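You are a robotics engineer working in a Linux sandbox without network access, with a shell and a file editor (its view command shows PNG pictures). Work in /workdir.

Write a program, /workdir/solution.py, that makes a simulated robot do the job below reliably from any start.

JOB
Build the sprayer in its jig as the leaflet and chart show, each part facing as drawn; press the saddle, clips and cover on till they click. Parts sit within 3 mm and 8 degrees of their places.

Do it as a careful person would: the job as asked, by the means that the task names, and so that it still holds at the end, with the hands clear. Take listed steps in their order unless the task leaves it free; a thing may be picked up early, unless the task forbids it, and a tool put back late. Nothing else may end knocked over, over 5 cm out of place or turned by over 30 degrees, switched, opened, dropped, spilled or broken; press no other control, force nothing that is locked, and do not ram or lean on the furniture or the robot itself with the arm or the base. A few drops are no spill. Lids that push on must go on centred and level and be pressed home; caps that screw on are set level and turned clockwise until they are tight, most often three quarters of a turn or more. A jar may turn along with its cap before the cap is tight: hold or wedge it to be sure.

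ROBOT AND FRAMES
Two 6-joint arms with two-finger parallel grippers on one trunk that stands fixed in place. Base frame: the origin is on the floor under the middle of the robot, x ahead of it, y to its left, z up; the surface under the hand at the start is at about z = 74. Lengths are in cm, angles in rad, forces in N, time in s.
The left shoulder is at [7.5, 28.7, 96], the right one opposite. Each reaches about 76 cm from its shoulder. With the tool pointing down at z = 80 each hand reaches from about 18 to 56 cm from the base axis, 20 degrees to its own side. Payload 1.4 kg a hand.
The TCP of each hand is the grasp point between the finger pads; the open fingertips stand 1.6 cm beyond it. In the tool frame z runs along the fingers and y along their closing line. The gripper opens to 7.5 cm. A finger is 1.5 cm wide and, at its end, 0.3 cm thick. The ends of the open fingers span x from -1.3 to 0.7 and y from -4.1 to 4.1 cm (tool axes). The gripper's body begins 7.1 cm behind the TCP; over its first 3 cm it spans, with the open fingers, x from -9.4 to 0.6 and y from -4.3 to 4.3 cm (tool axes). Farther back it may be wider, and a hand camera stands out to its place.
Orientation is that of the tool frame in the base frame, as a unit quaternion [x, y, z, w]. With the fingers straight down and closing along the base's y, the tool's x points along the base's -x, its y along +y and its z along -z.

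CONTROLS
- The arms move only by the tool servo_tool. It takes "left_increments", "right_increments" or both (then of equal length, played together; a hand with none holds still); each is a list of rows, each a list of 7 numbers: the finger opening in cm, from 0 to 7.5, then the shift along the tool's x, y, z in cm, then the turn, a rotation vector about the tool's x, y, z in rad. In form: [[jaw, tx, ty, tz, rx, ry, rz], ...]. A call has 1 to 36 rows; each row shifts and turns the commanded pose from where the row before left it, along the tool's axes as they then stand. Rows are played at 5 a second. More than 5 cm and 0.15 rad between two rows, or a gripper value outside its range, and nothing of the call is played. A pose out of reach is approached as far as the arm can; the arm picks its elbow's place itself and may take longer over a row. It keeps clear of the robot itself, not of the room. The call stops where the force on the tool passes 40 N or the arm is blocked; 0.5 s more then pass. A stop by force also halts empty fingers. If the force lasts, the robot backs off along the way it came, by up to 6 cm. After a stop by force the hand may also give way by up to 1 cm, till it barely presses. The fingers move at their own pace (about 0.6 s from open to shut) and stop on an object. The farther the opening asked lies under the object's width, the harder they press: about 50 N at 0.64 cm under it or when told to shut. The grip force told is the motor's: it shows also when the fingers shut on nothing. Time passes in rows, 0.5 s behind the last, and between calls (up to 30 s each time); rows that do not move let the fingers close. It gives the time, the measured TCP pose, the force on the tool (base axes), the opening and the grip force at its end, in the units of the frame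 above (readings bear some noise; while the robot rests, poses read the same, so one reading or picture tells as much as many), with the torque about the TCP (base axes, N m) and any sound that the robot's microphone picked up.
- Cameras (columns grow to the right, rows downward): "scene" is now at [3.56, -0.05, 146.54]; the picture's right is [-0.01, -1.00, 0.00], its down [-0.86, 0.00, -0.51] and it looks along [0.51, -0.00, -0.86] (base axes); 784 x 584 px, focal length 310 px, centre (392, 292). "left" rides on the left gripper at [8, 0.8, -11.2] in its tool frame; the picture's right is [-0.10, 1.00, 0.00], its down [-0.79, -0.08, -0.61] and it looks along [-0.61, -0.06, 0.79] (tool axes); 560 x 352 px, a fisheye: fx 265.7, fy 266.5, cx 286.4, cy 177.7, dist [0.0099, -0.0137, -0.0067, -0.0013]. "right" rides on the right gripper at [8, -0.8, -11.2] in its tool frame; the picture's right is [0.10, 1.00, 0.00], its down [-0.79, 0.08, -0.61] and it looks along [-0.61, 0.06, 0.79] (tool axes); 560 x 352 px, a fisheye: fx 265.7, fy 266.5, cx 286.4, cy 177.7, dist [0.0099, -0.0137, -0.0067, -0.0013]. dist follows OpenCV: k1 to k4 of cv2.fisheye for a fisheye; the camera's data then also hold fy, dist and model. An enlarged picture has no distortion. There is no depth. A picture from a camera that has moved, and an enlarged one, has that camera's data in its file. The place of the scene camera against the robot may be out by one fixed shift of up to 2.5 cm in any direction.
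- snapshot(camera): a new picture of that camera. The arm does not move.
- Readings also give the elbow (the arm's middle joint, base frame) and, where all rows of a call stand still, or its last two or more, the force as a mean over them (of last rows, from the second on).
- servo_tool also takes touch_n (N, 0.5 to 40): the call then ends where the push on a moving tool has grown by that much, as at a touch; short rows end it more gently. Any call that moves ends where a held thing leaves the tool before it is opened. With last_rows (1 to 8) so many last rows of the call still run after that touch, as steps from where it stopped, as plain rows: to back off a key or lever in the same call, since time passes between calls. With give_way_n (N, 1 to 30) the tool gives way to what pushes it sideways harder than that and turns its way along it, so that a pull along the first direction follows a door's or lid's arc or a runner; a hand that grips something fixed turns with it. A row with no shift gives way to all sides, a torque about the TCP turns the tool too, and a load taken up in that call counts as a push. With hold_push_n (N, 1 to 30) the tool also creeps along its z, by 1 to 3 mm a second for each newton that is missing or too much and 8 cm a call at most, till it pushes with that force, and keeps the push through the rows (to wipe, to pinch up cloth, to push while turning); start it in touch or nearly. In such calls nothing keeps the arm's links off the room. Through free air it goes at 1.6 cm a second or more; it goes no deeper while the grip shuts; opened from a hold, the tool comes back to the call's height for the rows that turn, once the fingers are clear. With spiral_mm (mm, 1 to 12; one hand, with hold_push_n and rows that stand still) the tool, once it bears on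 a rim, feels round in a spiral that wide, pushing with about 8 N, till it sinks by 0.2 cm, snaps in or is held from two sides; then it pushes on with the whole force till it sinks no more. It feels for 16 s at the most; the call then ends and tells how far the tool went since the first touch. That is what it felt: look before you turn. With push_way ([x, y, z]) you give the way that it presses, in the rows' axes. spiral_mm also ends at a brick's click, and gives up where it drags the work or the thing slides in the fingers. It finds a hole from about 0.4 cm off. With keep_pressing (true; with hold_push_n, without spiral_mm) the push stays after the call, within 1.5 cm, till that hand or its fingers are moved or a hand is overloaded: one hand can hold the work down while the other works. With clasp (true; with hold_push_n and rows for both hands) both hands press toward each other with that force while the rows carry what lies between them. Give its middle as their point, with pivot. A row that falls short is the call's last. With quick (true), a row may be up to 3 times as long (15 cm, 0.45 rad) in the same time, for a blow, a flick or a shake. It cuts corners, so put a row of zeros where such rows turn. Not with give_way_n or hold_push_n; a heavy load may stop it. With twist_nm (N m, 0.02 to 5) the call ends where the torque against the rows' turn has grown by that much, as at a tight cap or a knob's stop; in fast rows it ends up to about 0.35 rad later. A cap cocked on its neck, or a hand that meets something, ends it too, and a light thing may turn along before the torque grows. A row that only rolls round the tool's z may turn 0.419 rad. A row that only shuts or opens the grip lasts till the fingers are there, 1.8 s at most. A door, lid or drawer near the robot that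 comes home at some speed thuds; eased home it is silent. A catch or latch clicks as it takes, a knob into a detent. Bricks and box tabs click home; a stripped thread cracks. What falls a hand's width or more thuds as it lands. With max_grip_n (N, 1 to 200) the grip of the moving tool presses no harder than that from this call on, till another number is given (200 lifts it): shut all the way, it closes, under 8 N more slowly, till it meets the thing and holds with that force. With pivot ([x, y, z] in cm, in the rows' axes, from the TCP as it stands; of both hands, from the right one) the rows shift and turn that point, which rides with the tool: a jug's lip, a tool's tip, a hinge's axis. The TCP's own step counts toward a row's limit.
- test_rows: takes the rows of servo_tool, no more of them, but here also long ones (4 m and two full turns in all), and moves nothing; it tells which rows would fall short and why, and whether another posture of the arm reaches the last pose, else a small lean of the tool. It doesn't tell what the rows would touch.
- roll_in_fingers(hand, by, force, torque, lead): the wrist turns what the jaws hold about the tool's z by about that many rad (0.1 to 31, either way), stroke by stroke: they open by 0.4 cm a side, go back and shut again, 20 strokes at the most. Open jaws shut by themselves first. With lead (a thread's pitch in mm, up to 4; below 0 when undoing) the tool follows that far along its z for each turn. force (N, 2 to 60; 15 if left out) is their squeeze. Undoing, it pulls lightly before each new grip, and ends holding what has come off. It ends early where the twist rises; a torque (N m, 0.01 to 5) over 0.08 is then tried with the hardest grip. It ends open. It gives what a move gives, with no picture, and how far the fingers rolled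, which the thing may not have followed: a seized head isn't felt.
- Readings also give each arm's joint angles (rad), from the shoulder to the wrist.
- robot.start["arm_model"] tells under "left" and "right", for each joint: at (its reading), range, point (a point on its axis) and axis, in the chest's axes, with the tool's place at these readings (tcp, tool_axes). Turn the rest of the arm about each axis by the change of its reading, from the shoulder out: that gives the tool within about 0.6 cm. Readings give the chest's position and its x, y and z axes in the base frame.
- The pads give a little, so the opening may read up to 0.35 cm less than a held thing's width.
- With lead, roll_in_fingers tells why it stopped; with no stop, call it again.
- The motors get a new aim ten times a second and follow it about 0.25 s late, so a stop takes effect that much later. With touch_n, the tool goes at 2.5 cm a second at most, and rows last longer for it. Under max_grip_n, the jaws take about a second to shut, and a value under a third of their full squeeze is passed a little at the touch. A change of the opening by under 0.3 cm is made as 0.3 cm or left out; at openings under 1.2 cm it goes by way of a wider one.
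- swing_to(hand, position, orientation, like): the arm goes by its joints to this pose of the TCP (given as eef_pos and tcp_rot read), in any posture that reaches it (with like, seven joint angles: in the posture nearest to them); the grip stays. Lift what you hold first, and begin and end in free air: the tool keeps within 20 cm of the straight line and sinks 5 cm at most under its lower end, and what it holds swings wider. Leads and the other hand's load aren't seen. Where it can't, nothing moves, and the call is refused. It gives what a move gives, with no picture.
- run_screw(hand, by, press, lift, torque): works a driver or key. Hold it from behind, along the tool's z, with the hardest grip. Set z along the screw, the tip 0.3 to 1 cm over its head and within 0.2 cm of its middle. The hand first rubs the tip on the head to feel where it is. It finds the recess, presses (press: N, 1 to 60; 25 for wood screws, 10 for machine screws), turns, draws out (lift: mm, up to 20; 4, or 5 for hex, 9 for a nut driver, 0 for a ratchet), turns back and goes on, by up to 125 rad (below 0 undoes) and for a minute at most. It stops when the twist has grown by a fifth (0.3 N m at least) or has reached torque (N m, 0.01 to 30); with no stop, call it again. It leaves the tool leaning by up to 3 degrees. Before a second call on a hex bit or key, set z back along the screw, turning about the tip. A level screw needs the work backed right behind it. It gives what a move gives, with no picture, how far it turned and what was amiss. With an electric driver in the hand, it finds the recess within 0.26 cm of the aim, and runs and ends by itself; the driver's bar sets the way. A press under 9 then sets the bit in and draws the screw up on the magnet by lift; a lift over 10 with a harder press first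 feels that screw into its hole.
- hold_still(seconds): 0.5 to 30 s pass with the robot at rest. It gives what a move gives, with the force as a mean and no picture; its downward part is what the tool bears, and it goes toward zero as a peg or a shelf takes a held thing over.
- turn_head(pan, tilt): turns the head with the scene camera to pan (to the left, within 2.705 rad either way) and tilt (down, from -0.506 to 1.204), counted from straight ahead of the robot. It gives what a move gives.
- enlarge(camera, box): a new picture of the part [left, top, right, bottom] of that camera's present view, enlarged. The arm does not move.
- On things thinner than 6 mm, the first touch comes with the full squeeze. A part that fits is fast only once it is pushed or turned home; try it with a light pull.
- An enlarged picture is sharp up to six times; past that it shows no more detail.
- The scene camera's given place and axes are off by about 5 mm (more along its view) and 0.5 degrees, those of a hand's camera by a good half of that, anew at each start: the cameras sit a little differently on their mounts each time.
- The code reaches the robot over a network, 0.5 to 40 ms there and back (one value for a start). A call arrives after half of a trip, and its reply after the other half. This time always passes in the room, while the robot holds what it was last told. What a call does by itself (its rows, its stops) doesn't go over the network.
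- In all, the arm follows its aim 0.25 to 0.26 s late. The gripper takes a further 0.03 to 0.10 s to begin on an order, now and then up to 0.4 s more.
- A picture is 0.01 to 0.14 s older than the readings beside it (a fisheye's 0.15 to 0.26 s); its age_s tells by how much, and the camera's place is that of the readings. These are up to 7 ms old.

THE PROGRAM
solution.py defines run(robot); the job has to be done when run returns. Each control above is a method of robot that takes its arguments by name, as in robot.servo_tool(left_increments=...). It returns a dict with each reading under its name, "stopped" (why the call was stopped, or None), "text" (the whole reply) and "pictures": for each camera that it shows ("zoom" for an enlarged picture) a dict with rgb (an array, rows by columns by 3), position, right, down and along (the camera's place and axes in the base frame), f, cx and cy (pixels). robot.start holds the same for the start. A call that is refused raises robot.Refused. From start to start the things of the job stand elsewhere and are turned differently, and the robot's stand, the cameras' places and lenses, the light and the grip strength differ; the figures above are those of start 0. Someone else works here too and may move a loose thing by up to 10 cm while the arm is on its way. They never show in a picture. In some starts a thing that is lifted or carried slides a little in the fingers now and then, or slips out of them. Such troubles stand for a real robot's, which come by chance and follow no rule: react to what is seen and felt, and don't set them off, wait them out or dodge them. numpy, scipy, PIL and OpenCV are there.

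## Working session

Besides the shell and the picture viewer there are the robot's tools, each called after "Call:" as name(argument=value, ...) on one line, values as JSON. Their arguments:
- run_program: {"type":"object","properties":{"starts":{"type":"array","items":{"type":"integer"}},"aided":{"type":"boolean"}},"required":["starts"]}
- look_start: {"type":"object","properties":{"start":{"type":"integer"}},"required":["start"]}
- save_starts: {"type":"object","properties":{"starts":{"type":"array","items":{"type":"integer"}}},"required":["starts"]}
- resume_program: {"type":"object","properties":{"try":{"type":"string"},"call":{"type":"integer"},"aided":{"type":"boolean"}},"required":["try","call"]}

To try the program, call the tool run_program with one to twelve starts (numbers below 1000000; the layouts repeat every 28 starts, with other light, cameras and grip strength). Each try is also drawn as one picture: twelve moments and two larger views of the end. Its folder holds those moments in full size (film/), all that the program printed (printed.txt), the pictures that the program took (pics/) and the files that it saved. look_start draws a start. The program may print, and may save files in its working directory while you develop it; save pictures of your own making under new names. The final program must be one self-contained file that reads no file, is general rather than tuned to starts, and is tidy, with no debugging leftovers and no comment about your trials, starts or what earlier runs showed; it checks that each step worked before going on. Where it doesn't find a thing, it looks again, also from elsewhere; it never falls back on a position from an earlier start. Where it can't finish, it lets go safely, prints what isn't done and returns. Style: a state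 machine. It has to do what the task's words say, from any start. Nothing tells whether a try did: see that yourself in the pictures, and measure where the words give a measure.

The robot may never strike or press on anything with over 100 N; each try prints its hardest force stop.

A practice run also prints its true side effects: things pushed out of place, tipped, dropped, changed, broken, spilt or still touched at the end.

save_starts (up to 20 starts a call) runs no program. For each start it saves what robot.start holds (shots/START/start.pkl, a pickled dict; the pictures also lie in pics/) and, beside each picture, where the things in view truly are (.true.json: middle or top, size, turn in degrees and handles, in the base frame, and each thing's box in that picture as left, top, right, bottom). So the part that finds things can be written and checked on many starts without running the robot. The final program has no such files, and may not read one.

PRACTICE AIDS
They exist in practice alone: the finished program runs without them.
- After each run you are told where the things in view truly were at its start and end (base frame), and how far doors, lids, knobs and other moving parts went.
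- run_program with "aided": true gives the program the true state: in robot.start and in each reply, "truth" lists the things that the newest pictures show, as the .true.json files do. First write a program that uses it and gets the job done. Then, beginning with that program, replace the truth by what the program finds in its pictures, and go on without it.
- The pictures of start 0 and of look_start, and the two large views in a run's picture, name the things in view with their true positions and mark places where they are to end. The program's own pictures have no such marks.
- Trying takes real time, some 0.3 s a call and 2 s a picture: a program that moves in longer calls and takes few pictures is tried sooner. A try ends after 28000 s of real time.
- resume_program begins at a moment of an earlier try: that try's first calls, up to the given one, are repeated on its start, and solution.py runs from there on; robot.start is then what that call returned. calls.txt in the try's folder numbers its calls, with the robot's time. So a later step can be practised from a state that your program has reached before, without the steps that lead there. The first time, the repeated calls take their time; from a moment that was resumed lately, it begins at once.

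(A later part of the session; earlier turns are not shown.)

```bash
cd /workdir; wc -l src/*; cat src/j_job.py
```

```text
   125 src/a_math.py
   126 src/b_solid.py
   293 src/c_fit.py
    68 src/d_arm.py
   372 src/e_models.py
   299 src/f_finder.py
   195 src/g_bench.py
   502 src/h_plan.py
   290 src/i_hand.py
   676 src/j_job.py
  2946 total


# ---------------------------------------------------------------- the job

GRIP_FORCE, ARCH_FORCE, PINCH_FORCE = 30, 12, 6
SEATING_FORCE, PRESS_FORCES, COVER_FORCES = 4, (17, 23, 29), (23, 29, 34)
STEP = 0.45


def backed_off(tool, by, up=0.0):
    return shifted(tool, up * EZ - by * tool[:3, 2])


def grip_depth(part, grip):
    """How far the tool has to back off till its fingers are clear of the part."""
    points = apply(inv(grip), skin_points(part.solid))
    near = (np.abs(points[:, 1]) < 4.5) & (points[:, 0] < 1.0) & (points[:, 0] > finger_at(points[:, 2], 1) - 0.4)
    return TIP + 0.5 - points[near, 2].min(initial=0.0)


class Job:
    """The state machine. Each state is a method that returns the next state."""

    def __init__(self, robot):
        self.robot, self.bench = robot, Bench()
        self.arms = {side: Arm(robot, name) for name, side in SIDES.items()}
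        self.arm = self.arms[1]
        self.ready = self.inspected = self.holding = self.ending = False
        self.part, self.before = None, ()
        self.move = self.grip = self.first_grip = self.seating = None
        self.tries, self.doubts = Counter(), []

    def run(self, state):
        while state is not None:
            checkpoint(self, state)  #dev
            try:
                state = state()
            except (Stopped, self.robot.Refused, ValueError):
                note_stop(self)  #dev
                self.ending |= not self.allowed('recover', 8)
                state = self.recover if not self.ending or self.allowed('end', 4) else None
        missing = [part.name for part in self.bench.parts if not part.built]
        if missing:
            print('Not done: ' + ', '.join(missing))
        if self.doubts:
            print('Not surely in place: ' + ', '.join(dict.fromkeys(self.doubts)))
        if not missing and not self.doubts:
            print('The sprayer is built.')

    def allowed(self, what, times):
        """Counts a try at something for the present part, and tells whether it is still within its number."""
        self.tries[self.part and self.part.name, what] += 1
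        return self.tries[self.part and self.part.name, what] <= times

    def go(self, side, tool):
        """Takes an empty hand to a pose, with the other one out of its way."""
        relief = self.bench.relief()
        self.arm = self.arms[-side]
        self.arm.park(relief)
        self.arm = self.arms[side]
        self.arm.travel(tool, relief)

    def clear_hands(self):
        relief = self.bench.relief()
        for self.arm in (self.arm, self.arms[-self.arm.side]):
            self.arm.park(relief)

    def view_from_above(self, point, distance, *wishes):
        """Takes a hand's camera to where it looks freely down at a point; None if there is no such place."""
        found = plan_view(point, self.bench.relief(), distance, (self.arm.side, -self.arm.side), *wishes)
        if found:
            self.arms[found[0]].jaw = 6.0 if distance < 20 else WIDE_OPEN
            self.go(*found)
        return found

    # ------------------------------------------------------------ finding things

    def overview(self):
        """A sharp picture of the whole table, with both hands out of the way."""
        self.clear_hands()
        wide = self.robot.snapshot(camera='scene')['pictures']['scene']
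        size = np.array(wide['rgb'].shape[1::-1])
        corners = [[size / 2 + np.array([(i, j), (i + 1, j + 1)]) * size * wide['f'] / 1760 for i in range(-2, 2)]
                   for j in (-1, 0)]
        tiles = [[self.robot.enlarge(camera='scene', box=box.ravel().tolist())['pictures']['zoom'] for box in row]
                 for row in corners]
        view = View.of(dict(tiles[0][0], rgb=np.vstack([np.hstack([tile['rgb'] for tile in row]) for row in tiles])))
        view.T = View.of(wide).T
        return view

    def set_up(self):
        """Finds the jig, measures both arms against it, and finds the parts."""
        bench = self.bench
        for pan, tilt in ((0, 1.0), (0, 0.92), (0.2, 1.06), (-0.2, 1.06)):
            self.robot.turn_head(pan=pan, tilt=tilt)
            if bench.find_jig(self.overview()):
                break
        else:
            return self.finish
        calibration = Calibration(self.arms, bench)
        for arm in self.arms.values():
            arm.jaw, found = 4.0, 0
            for T in calibration.viewpoints(arm):
                if found < 7:
                    self.go(arm.side, T)
                    found += calibration.observe(arm)
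            note('cal', arm.name, found, len(calibration.finger_views))  #dev
            if found < 3:
                return self.set_up if self.allowed('set up', 1) else self.finish
        note('calibration', calibration.unknowns[:12], calibration.unknowns[12:], (calibration.misfits(calibration.unknowns) ** 2).sum(1).round())  #dev
        self.ready = True
        return self.survey

    def survey(self):
        """Finds where all loose things lie now."""
        view = self.overview()
        self.bench.survey(view)
        note_bench(self, view)  #dev
        return self.choose

    def choose(self):
        """Takes up the leaflet's next part; before the shell, those that have to be moved early."""
        bench = self.bench
        todo = [part for part in bench.parts if not part.built]
        if not todo or self.ending:
            return self.finish
        self.part, self.before = todo[0], ()
        if self.part is bench.shell:
            for i, part in enumerate(todo[1:-1], 1):
                if not part.stays and (part.T is None or must_move_early(part, bench, todo[:i])):
                    self.part, self.before = part, todo[:i]
                    break
        if self.part.T is None:
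            return self.search
        if bench.in_shell(self.part):
            return self.plan if self.part.measured else self.check
        return self.inspect if self.part.kind is COVER and not self.inspected else self.plan

    def search(self):
        """Looks over the table for a part; where that fails, at its seat, and from above with a hand's camera."""
        part, bench = self.part, self.bench
        if not self.allowed('search', 12):
            return self.finish
        self.survey()
        if part.T is None and self.seating and self.allowed('search seat', 1):
            part.T = bench.seat(part)
            return self.check
        places = [bench.jig[:3, 3] + (x, y, 0) for y in (0, 18, -18, 36, -36) for x in (8, -6, -20)]
        for place in [part.last_seen] * (part.last_seen is not None) + places:
            if part.T is not None or part.kind.large:
                break
            place = np.r_[place[:2], TABLE_Z + 2]
            if self.view_from_above(place, 27):
                bench.find_small(self.arm.look(place, 16, []), [part])
                note('scan', place, part.T is not None)  #dev
        part.stays |= part.T is None
        return self.choose if part.T is not None or self.allowed('miss', 2) else self.finish

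    def sighted(self, T, anew=True):
        """Where the hand's camera sees the loose part that should be at T; None if it isn't near.

        Anew, and where the view allows it, every way in which the part might lie there is considered.
        """
        part, arm, bench = self.part, self.arm, self.bench
        kind, others = part.kind, bench.backdrop([part])
        if kind.large:
            view = arm.look(blend(arm.T, T, 0.5)[:3, 3], 13, others)
        else:
            view = arm.look(T[:3, 3], 2 * kind.reach + 1.5, others)
        if part.measured:
            return T if self.anchor(view, T, anew) else None
        if anew and not (kind.large or kind.thin or part.confirmed) and view.T[2, 2] < -0.4:
            quality, seen = sight(kind, view, T[:3, 3], bench.ground(), 0.15, T)
        else:
            doubt, turns = 0.6 if anew else 0.2, (0.01, 0.01, 0.04) if kind.large else (0.02, 0.02, 0.04 if kind.thin else 0.1)
            info = spread((doubt, doubt, doubt / 2.5), turns)
            if kind.thin and kind.levelled(T)[1] > 0.05:
                info = spread((doubt, doubt, doubt / 2.5), 0.03 + 0.15 * np.eye(3)[1 - kind.flat_axis], T)
            fits = [fit_pose(part.solid, T @ flip, [view], info, 0.35, search=1.6 * doubt)
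                    for flip in FLIPS[:4 if anew and kind.thin else 1]]
            fit = fits[np.argmax([bias * fit.count * (fit.score - 0.35) for bias, fit in zip((1.3, 1.1, 1, 1), fits)])]
            quality, seen = fit.score - 0.2, fit.T
        note_fit(self, 'sight', view, part, T, seen, quality)  #dev
        return kind.nearest_twin(faced(kind, seen, [view]), T) if quality > 0.18 else None

    def sighted_from_above(self):
        part = self.part
        part.confirmed = False
        return self.view_from_above(part.middle(), 27 if part.kind.large else 19) and self.sighted(part.T)

    def anchor(self, view, T, first):
        """Corrects the arm's bias by where a view shows the shell, else all the work; the part in hand is at T."""
        bench, arm, part = self.bench, self.arm, self.part
        others, views = view.others, [view]
        marks = [(bench.work(), bench.jig, [others[0], others[-1]])] * 2
        if bench.shell.built and not part.kind.large:
            marks.insert(0, (SHELL.solid, bench.shell.T, [thing for thing in others if thing[0] is not SHELL.solid]))
            if first:
                views.insert(0, arm.look(blend(T, bench.shell.T, 0.3)[:3, 3], 13, others[:-1]))
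        best = (0.0, None)
        for (solid, base, around), doubt in zip(marks, (0.35, 0.35, 1.3)[-len(marks):] if first else (0.12, 0.35)):
            if best[0] < 0.5:
                for each in views:
                    each.others = around + [(part.solid, T)]
                fit = fit_pose(solid, base, views, spread(doubt, doubt / 30), 0.25, arm.T[:3, 3], 1.5 * doubt)
                note_fit(self, 'base', views[0], None, base, fit.T, fit.score, solid, count=fit.count)  #dev
                if fit.score > best[0] + 0.07:
                    best = fit.score, base @ inv(fit.T)
        view.others = others
        found = best[0] > (0.3 if part.kind is COVER else 0.37)
        if found:
            arm.correct(best[1], view)
        return found

    def inspect(self):
        """Before the cover hides it, measures how the shell has shifted and takes up again what has left its seat."""
        bench, self.inspected = self.bench, True
        if self.view_from_above(bench.shell.middle(), 27):
            view = self.arm.look(bench.shell.middle(), 15, [])
            bench.follow_shell(view)
            for part in bench.unseated(view):
                note('UNSEATED', part.name)  #dev
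                part.built = part.measured = False
        return self.choose

    # ------------------------------------------------------------ picking a part up

    def plan(self):
        """Chooses the part's next move; one that sits badly and has no better grip is taken back as it was put in."""
        part, bench = self.part, self.bench
        if not self.allowed('plan', 28):
            return self.finish
        source, move = plan_pick(part, bench, self.before)
        if part.measured and self.seating and (move is None or move.rough) and self.allowed('take back', 2):
            tool = shifted(self.seating.target @ self.seating.grip, -0.1 * EZ)
            source, move = part.T, self.seating._replace(grip=inv(part.T) @ tool, stop='aside')
        self.move = move
        note_move(self, source)  #dev
        out_of_reach = move is None or move.rough and len(part.failures) > 3
        if out_of_reach and not (part.kind.large or bench.in_shell(part)) and plan_sweep(part, bench) and self.allowed('sweep', 6):
            return self.sweep
        if move is None:
            if self.before and not self.allowed('no early plan', 1):
                part.stays = True
                return self.choose
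            if part.measured and part.kind.apart(part.T, bench.seat(part))[0] < 0.5:
                self.doubts.append(part.name)
                return self.accept
            part.lose()
            return self.search if self.allowed('no plan', 2) else self.finish
        part.T, self.grip = source, self.move.grip
        return self.approach

    def sweep(self):
        """Draws a part that no grip reaches toward an arm, with the fingertips bearing on it."""
        part, bench = self.part, self.bench
        seen = self.sighted_from_above()
        part.T, part.failures = part.T if seen is None else seen, []
        found = (seen is not None or not self.allowed('not seen', 1)) and plan_sweep(part, bench)
        if found:
            side, start, end = found
            note('sweep', _desc(side, start), _desc(side, end))  #dev
            self.arms[side].jaw = PRESS_GAP
            self.go(side, shifted(start, 1.5 * EZ))
            self.arm.settle(shifted(start, 1.0 * EZ), 0.15, 0.3)
            for goal in (shifted(start, -0.6 * EZ), shifted(end, -0.8 * EZ), shifted(end, 3 * EZ)):
                self.arm.line(goal, 0.7)
                note('  at', (self.arm.T - goal)[:3, 3], self.arm.force, true_of(self, part.name))  #dev
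        part.lose()
        return self.search

    def opening(self, tool):
        """The widest opening for which there is room round the part."""
        relief, least = self.bench.relief(), self.move.width + 2 * (0.3 if self.move.stop == 'aside' else PICK_SPARE)
        extras = [more for more in (0.25, 0.5) if relief.sunk(apply(tool, finger_cloud(least, more + 0.25)), 0.2) < 0]
        return min(WIDE_OPEN, least + 2 * max(extras, default=0))

    def approach(self):
        """Brings the open fingers round the part, sighting it twice on the way unless it is hidden and just confirmed."""
        part, depth = self.part, grip_depth(self.part, self.grip)
        arm = self.arms[self.move.side]
        arm.jaw = self.opening(part.T @ self.grip)
        self.go(arm.side, backed_off(part.T @ self.grip, depth + 2.5, 1.0))
        for last in (False, True):
            seen = self.sighted(part.T, not last)
            if seen is None and not part.confirmed:
                part.failures.append((arm.side, self.grip))
                return self.look_again
            seen = part.T if seen is None else seen
            shift, angle = part.kind.apart(seen, part.T)
            part.T = seen
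            if shift > 1.0 or angle > 0.2:
                return self.plan
            arm.reach(backed_off(seen @ self.grip, depth), 0.1 if last else 0.3, 0.35)
        arm.line(part.T @ self.grip, 0.6)
        arm.settle(part.T @ self.grip, 0.08, 0.1)
        miss = (arm.T - part.T @ self.grip)[:3, 3]
        note('reach', miss, arm.force, 'open', arm.jaw - self.move.width)  #dev
< truncated lines 311-407 >
...return float(np.clip(self.bench.relief([self.part]).sunk(fingers) + 0.1, least, planned + 0.6))

    def mouth(self):
        """How far above its place the part begins to enter it."""
        return self.part.kind.entry if self.move.stop in ('seat', 'slot') else 0.0

    def tool_for(self, offset):
        """The tool's pose that has the held part at its place, or so far from it."""
        held = self.held()
        place = self.bench.seat(self.part) if self.move.stop == 'seat' else self.move.target
        return self.part.kind.nearest_twin(shifted(place, offset), held) @ self.grip

    def carry(self):
        """Takes the part over its next place, high enough for it to pass even if it should droop in the fingers."""
        part, arm, move = self.part, self.arm, self.move
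        load = apply(inv(self.grip), skin_points(part.solid)[::3])
        droop = 0.22 * np.linalg.norm(load, axis=1).max()
        goal = shifted(move.target, (self.mouth() + 1.0 + 0.7 * droop) * EZ) @ self.grip
        if move.stop == 'table':
            goal = shifted(move.target, 1.5 * EZ) @ move.grip
        elif not reachable(arm.side, move.target @ self.grip @ LEANS[:len(LEANS) * 3 // 4]).any():
            return self.lay_aside
        self.inspected = False
        arm.travel(goal, self.bench.relief([part]), load, 2.0 + droop)
        return self.put_down if move.stop == 'table' else self.align

    def lay_aside(self):
        """Plans to put the held part down, so that it can be taken better."""
        part, arm = self.part, self.arm
        part.failures.append((arm.side, self.move.grip))
        arm.line(shifted(arm.T, 3 * EZ))
        in_hand, move = plan_put_down(part, self.bench, arm.side, self.grip)
        if move is None or not self.allowed('lay aside', 4):
            move = self.move._replace(target=part.T, grip=self.grip, stop='slot' if part.kind.thin else 'table')
        else:
            self.grip = self.first_grip = inv(in_hand)
        self.move = move
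        note_move(self, self.held())  #dev
        return self.carry

    def align(self):
        """Brings the part just over the mouth of its place."""
        part, arm, anchored = self.part, self.arm, False
        for looks in range(4):
            view = self.look_at_load()
            if not self.measure_grip(view, 0.3) and not looks and self.allowed('unseen', 1):
                return self.lay_aside
            anchored |= self.anchor(view, self.held(), not anchored)
            goal = arm.attainable(self.tool_for((0.35 + max(self.mouth(), self.rise())) * EZ))
            error = twist_between(arm.T, goal, self.held()[:3, 3])
            note('align', error[:3], error[3:] / DEG)  #dev
            if looks > 1 and error[2] < -0.7 and self.allowed('held up', 2):
                arm.relax()
                return self.lay_aside
            arm.settle(goal, 0.05, 0.3)
            if norm(error[:2]) < 0.15 and abs(error[2]) < 0.5 and norm(error[3:]) * part.kind.reach < 0.25:
                break
        return self.lay_aside if not anchored and self.move.stop == 'seat' and self.allowed('adrift', 1) else self.insert

    def lower(self, aside, rise):
        """Lowers the part in short steps, and tells how far above its place it stays.

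        It is steered on the way till its place guides it; from there on it goes straight down.
        """
        arm, closing = self.arm, self.part.kind is COVER
        goal, guided = self.tool_for(aside + rise * EZ), self.mouth() - (0.3 if closing else 0.65) - rise
        left, stalls = (arm.T - goal)[2, 3], 0
        while left > 0.07 and stalls < 2:
            step = STEP if left > guided else left
            over = goal if left > guided else shifted(arm.T, -left * EZ)
            arm.line(shifted(over, max(left - step, -0.1) * EZ), 0.2 if closing else 0.5)
            if (arm.T - goal)[2, 3] > max(guided, 0.07):
                arm.steer(goal, 0.09)
            stalls += left - (arm.T - goal)[2, 3] < 0.3 * min(step, left)
            left = (arm.T - goal)[2, 3]
            note('  step', (arm.T - goal)[:3, 3], arm.force)  #dev
        for _ in range(2):
            if (arm.T - goal)[2, 3] > 0.25 and arm.force[2] < 4:
                arm.push(-1.5 * EZ, arm.T[:3, 3])
                note('  push', (arm.T - goal)[:3, 3], arm.force)  #dev
        view = self.look_at_load()
        self.measure_grip(view, 0.3)
        self.anchor(view, self.held(), False)
        note('inserted rise', rise, (arm.T - self.tool_for(np.zeros(3)))[:3, 3])  #dev
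        return (arm.T - self.tool_for(np.zeros(3)))[2, 3]

    def insert(self):
        """Puts the part in; where it catches, it is tried a little aside, mostly along the camera's sight."""
        arm, kind, rise = self.arm, self.part.kind, self.rise()
        ahead = unit((self.held() - arm.camera())[:3, 3] * (1, 1, 0))
        deep_enough = max(rise + (0.2 if kind in ARCHES else 0.27), 0 if kind.large else self.mouth() - 0.65, 0.6 * (not self.mouth()))
        offsets = [(0, 0), (0.22, 0), (-0.22, 0), (0, 0.16), (0, -0.16), (0.45, 0), (-0.45, 0)]
        if kind.thin and self.move.width < 1:
            offsets = [(0, 0), (-0.25, 0), (0.25, 0), (-0.5, 0), (0.5, 0), (0, 0.16), (0, -0.16), (-0.75, 0), (0.75, 0)]
        for along, across in offsets:
            aside = along * ahead + across * np.cross(EZ, ahead)
            if along or across:
                arm.relax()
                arm.line(shifted(arm.T, 0.4 * EZ), 0.6)
                arm.settle(self.tool_for(aside + (0.35 + max(self.mouth(), rise)) * EZ), 0.05, 0.3)
            if self.lower(aside, rise) < deep_enough:
                return self.release
        arm.relax()
        return self.lay_aside if self.allowed('caught', 2) else self.release

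    def put_down(self):
        """Sets the part on a level spot."""
        part, arm, target = self.part, self.arm, self.move.target
        self.measure_grip(self.look_at_load(), 0.3)
        tool = target @ self.move.grip
        T = part.kind.nearest_twin(tool @ inv(self.grip), target)
        level = part.kind.levelled(T)[0] if part.kind.levelled(target)[1] < 0.05 else T
        floor = apply(target, part.solid.corners)[:, 2].min()
        goal = part.kind.lying(level[:3, :3], (*level[:2, 3], floor)) @ inv(T) @ tool
        goal = goal if reachable(arm.side, goal) else tool
        arm.reach(shifted(goal, 0.5 * EZ), 0.3, 0.3)
        arm.line(shifted(goal, -0.2 * EZ), 0.5)
        note('down', twist_between(arm.T, goal, goal[:3, 3]), arm.force)  #dev
        return self.release

    def release(self):
        """Opens the fingers as far as there is room, and backs off along them."""
        part, arm, width = self.part, self.arm, self.move.width
        part.T, tool, relief = self.held(), arm.T, self.bench.relief([part])
        spares = [spare for spare in (0.3, PICK_SPARE) if relief.sunk(apply(tool, finger_cloud(width, spare + 0.15))) < 0]
        arm.relax()
        self.holding = False
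        self.seating = self.move._replace(grip=self.grip, target=part.T) if self.move.stop == 'seat' else None
        arm.set_jaw(width + 2 * max(spares, default=RELEASE_SPARE))
        note('released', arm.gap, (arm.T - tool)[:3, 3])  #dev
        depth = grip_depth(part, self.grip)
        arm.line(backed_off(tool, depth), 0.8)
        arm.line(backed_off(tool, depth + 1.5, 1.0))
        note_truth(self)  #dev
        return self.check if self.move.stop == 'seat' else self.relocate

    # ------------------------------------------------------------ checking, mending and pressing

    def look_at_part(self):
        """A view of the part in work, made true by the shell or the jig; none if they aren't seen."""
        part, arm = self.part, self.arm
        view = arm.look(blend(arm.T, part.T, 0.7 if part.kind.large else 1)[:3, 3],
                        14 if part.kind.large else max(4.5, part.kind.reach + 2), self.bench.backdrop([part]))
        return [view] if self.anchor(view, part.T, True) else []

    def fit_in_shell(self, views):
        """The pose of the part in work that fits these views best; if it isn't at its seat, it may be turned."""
        part = self.part
        seat = part.kind.nearest_twin(self.bench.rest(part), part.T)
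        starts = [(part.T, 0.6)] + [(seat, 0)] * (part.kind.apart(part.T, seat)[0] < 3)
        fits = [fit_pose(part.solid, T, views, spread(0.3, 0.12), 0.3, search=search) for T, search in starts]
        if max(fit.score for fit in fits) < 0.55 and not part.kind.large:
            T = starts[-1][0]
            fits += [fit_pose(part.solid, moved(T, np.r_[0, 0, 0.2, angle * axis], T[:3, 3]), views, spread(0.5, 0.2), 0.45, search=0.7)
                     for axis in T[:3, :3].T for angle in (-0.6, -0.3, 0.3, 0.6)]
        fit = max(fits, key=lambda fit: fit.score)
        return fit._replace(T=faced(part.kind, fit.T, views))

    def check(self):
        """Measures from two or three sides how the part lies in its seat."""
        part, bench, kind = self.part, self.bench, self.part.kind
        if not self.allowed('check', 14):
            return self.finish
        near_hand = norm((self.arm.T - part.T)[:3, 3]) < (16 if kind.large else 9)
        views, fit = self.look_at_part() if near_hand else [], None
        for looks in range(3):
            rays = [unit(part.T[:3, 3] - view.T[:3, 3]) for view in views]
            facing = part.T[:3, kind.flat_axis] * kind.thin
            if self.view_from_above(part.middle(), 27 if kind.large else 19, rays, facing):
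                views = self.look_at_part() + views
            if len(views) < 2:
                continue
            fit = self.fit_in_shell(views)
            shift, angle = map(norm, bench.astray(part, fit.T))
            for k, view in enumerate(views): note_fit(self, 'placed%d' % k, view, part, kind.nearest_twin(bench.seat(part), fit.T), fit.T, fit.score, count=fit.count, quiet=k)  #dev
            note('CHECK', part.name, shift, angle / DEG)  #dev
            leeway = 1.6 if part.clicked else 1.45 if self.tries[part.name, 'check'] > 4 else 1.0 if len(views) < 3 else 1.3
            if fit.score > 0.42 and shift < 0.2 * leeway and angle < 5.5 * DEG * leeway ** 0.7:
                part.T = fit.T
                return self.press if kind.snaps and not part.clicked and self.allowed('press', 3) else self.accept
            if len(views) > 2 or fit.score > 0.5 and kind.snaps and not part.clicked:
                break
        if fit is None or fit.score < 0.35:
            bench.dismiss(part)
            return self.search
        part.T, part.measured = fit.T, True
        return self.mend

    def mend(self):
        """Chooses how to set right a part that doesn't sit well: by a pinch, a press, or a new grip."""
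        part, (shift, rot) = self.part, self.bench.astray(self.part, self.part.T)
        if part.clicked and not part.kind.large:
            self.doubts.append(part.name)
            return self.accept
        if norm(shift[:2]) < 0.45 and norm(rot) < 30 * DEG:
            turned = part.kind is JET and abs(rot[2]) > 0.6 * norm(rot)
            if part.kind is JET and self.seating and (turned or part.presses) and self.allowed('pinch', 3):
                return self.pinch
            if (part.kind.snaps or part.kind is JET and not turned) and norm(rot) < 20 * DEG and self.allowed('press', 3):
                return self.press
        return self.plan

    def pinch(self):
        """Squares the part by shutting the fingers lightly where they let go of it."""
        self.move, self.grip = self.seating, self.seating.grip
        part, tool, arm = self.part, self.move.target @ self.grip, self.arms[self.move.side]
        depth, arm.jaw = grip_depth(part, self.grip), self.move.width + 2 * PICK_SPARE
        self.go(arm.side, backed_off(tool, depth + 1.5, 1.0))
        self.look_at_part()
        arm.reach(backed_off(tool, depth), 0.2, 0.3)
        arm.reach(tool, 0.08, 0.15)
        arm.set_jaw(0, PINCH_FORCE)
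        note('pinch', arm.gap)  #dev
        return self.release

    def press(self):
        """Presses the part down with the fingertips: one that snaps till it clicks, any other lightly."""
        part, bench, kind = self.part, self.bench, self.part.kind
        T = kind.nearest_twin(part.T, bench.seat(part))
        for spot in kind.press_at:
            point = apply(T, spot)
            across = T[:3, kind.flat_axis] * (kind in ARCHES)
            found = not part.clicked and plan_press(point, bench.relief(), across, part.presses)
            if not found:
                continue
            part.presses.append(found)
            side, tool = found
            arm = self.arms[side]
            arm.jaw = PRESS_GAP
            self.go(side, shifted(tool, 2 * EZ))
            note('press', arm.name, _desc(side, tool))  #dev
            self.look_at_part()
            for force in COVER_FORCES if kind is COVER else PRESS_FORCES if kind.snaps else [SEATING_FORCE]:
                if not part.clicked:
                    arm.reach(shifted(tool, 0.5 * EZ), 0.06, 0.2)
                    arm.line(shifted(tool, -0.1 * EZ), 0.5)
                    note('touch', (arm.T - tool)[:3, 3], arm.force)  #dev
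                    part.clicked = arm.press(point, force) and kind.snaps
                    arm.line(shifted(tool, 2 * EZ))
                    note_truth(self)  #dev
        self.arm.set_jaw(4.0)
        return self.check

    def accept(self):
        part, bench = self.part, self.bench
        part.T, part.built = part.T if part is bench.shell else bench.rest(part), True
        if part.kind.snaps and not part.clicked:
            self.doubts.append(part.name)
        self.seating = None
        note_truth(self, True)  #dev
        return self.choose

    # ------------------------------------------------------------ troubles and the end

    def recover(self):
        """After a move that was stopped: lifts the hand, and goes on with its load or looks for the part."""
        part, arm, bench = self.part, self.arm, self.bench
        arm.resume()
        if self.holding and self.gripping():
            arm.line(shifted(arm.T, 1.5 * EZ))
            return self.carry if self.allowed('carry on', 1) and not self.ending else self.lay_aside
        if self.holding:
            T, self.holding = self.held(), False
            part.T = shifted(T, bench.relief([part]).sunk(apply(T, part.solid.corners)) * EZ)
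        arm.line(backed_off(arm.T, 2.0, 2.0))
        if not self.ready:
            return self.finish if self.ending else self.set_up
        if part is not None and part.T is not None and not part.built:
            part.measured = False
            if not bench.in_shell(part):
                part.lose()
        return self.choose

    def finish(self):
        self.clear_hands()


def run(robot):
    robot = Recorder(robot)  #dev
    if resumed(robot): return  #dev
    job = Job(robot)
    job.run(job.set_up)
```

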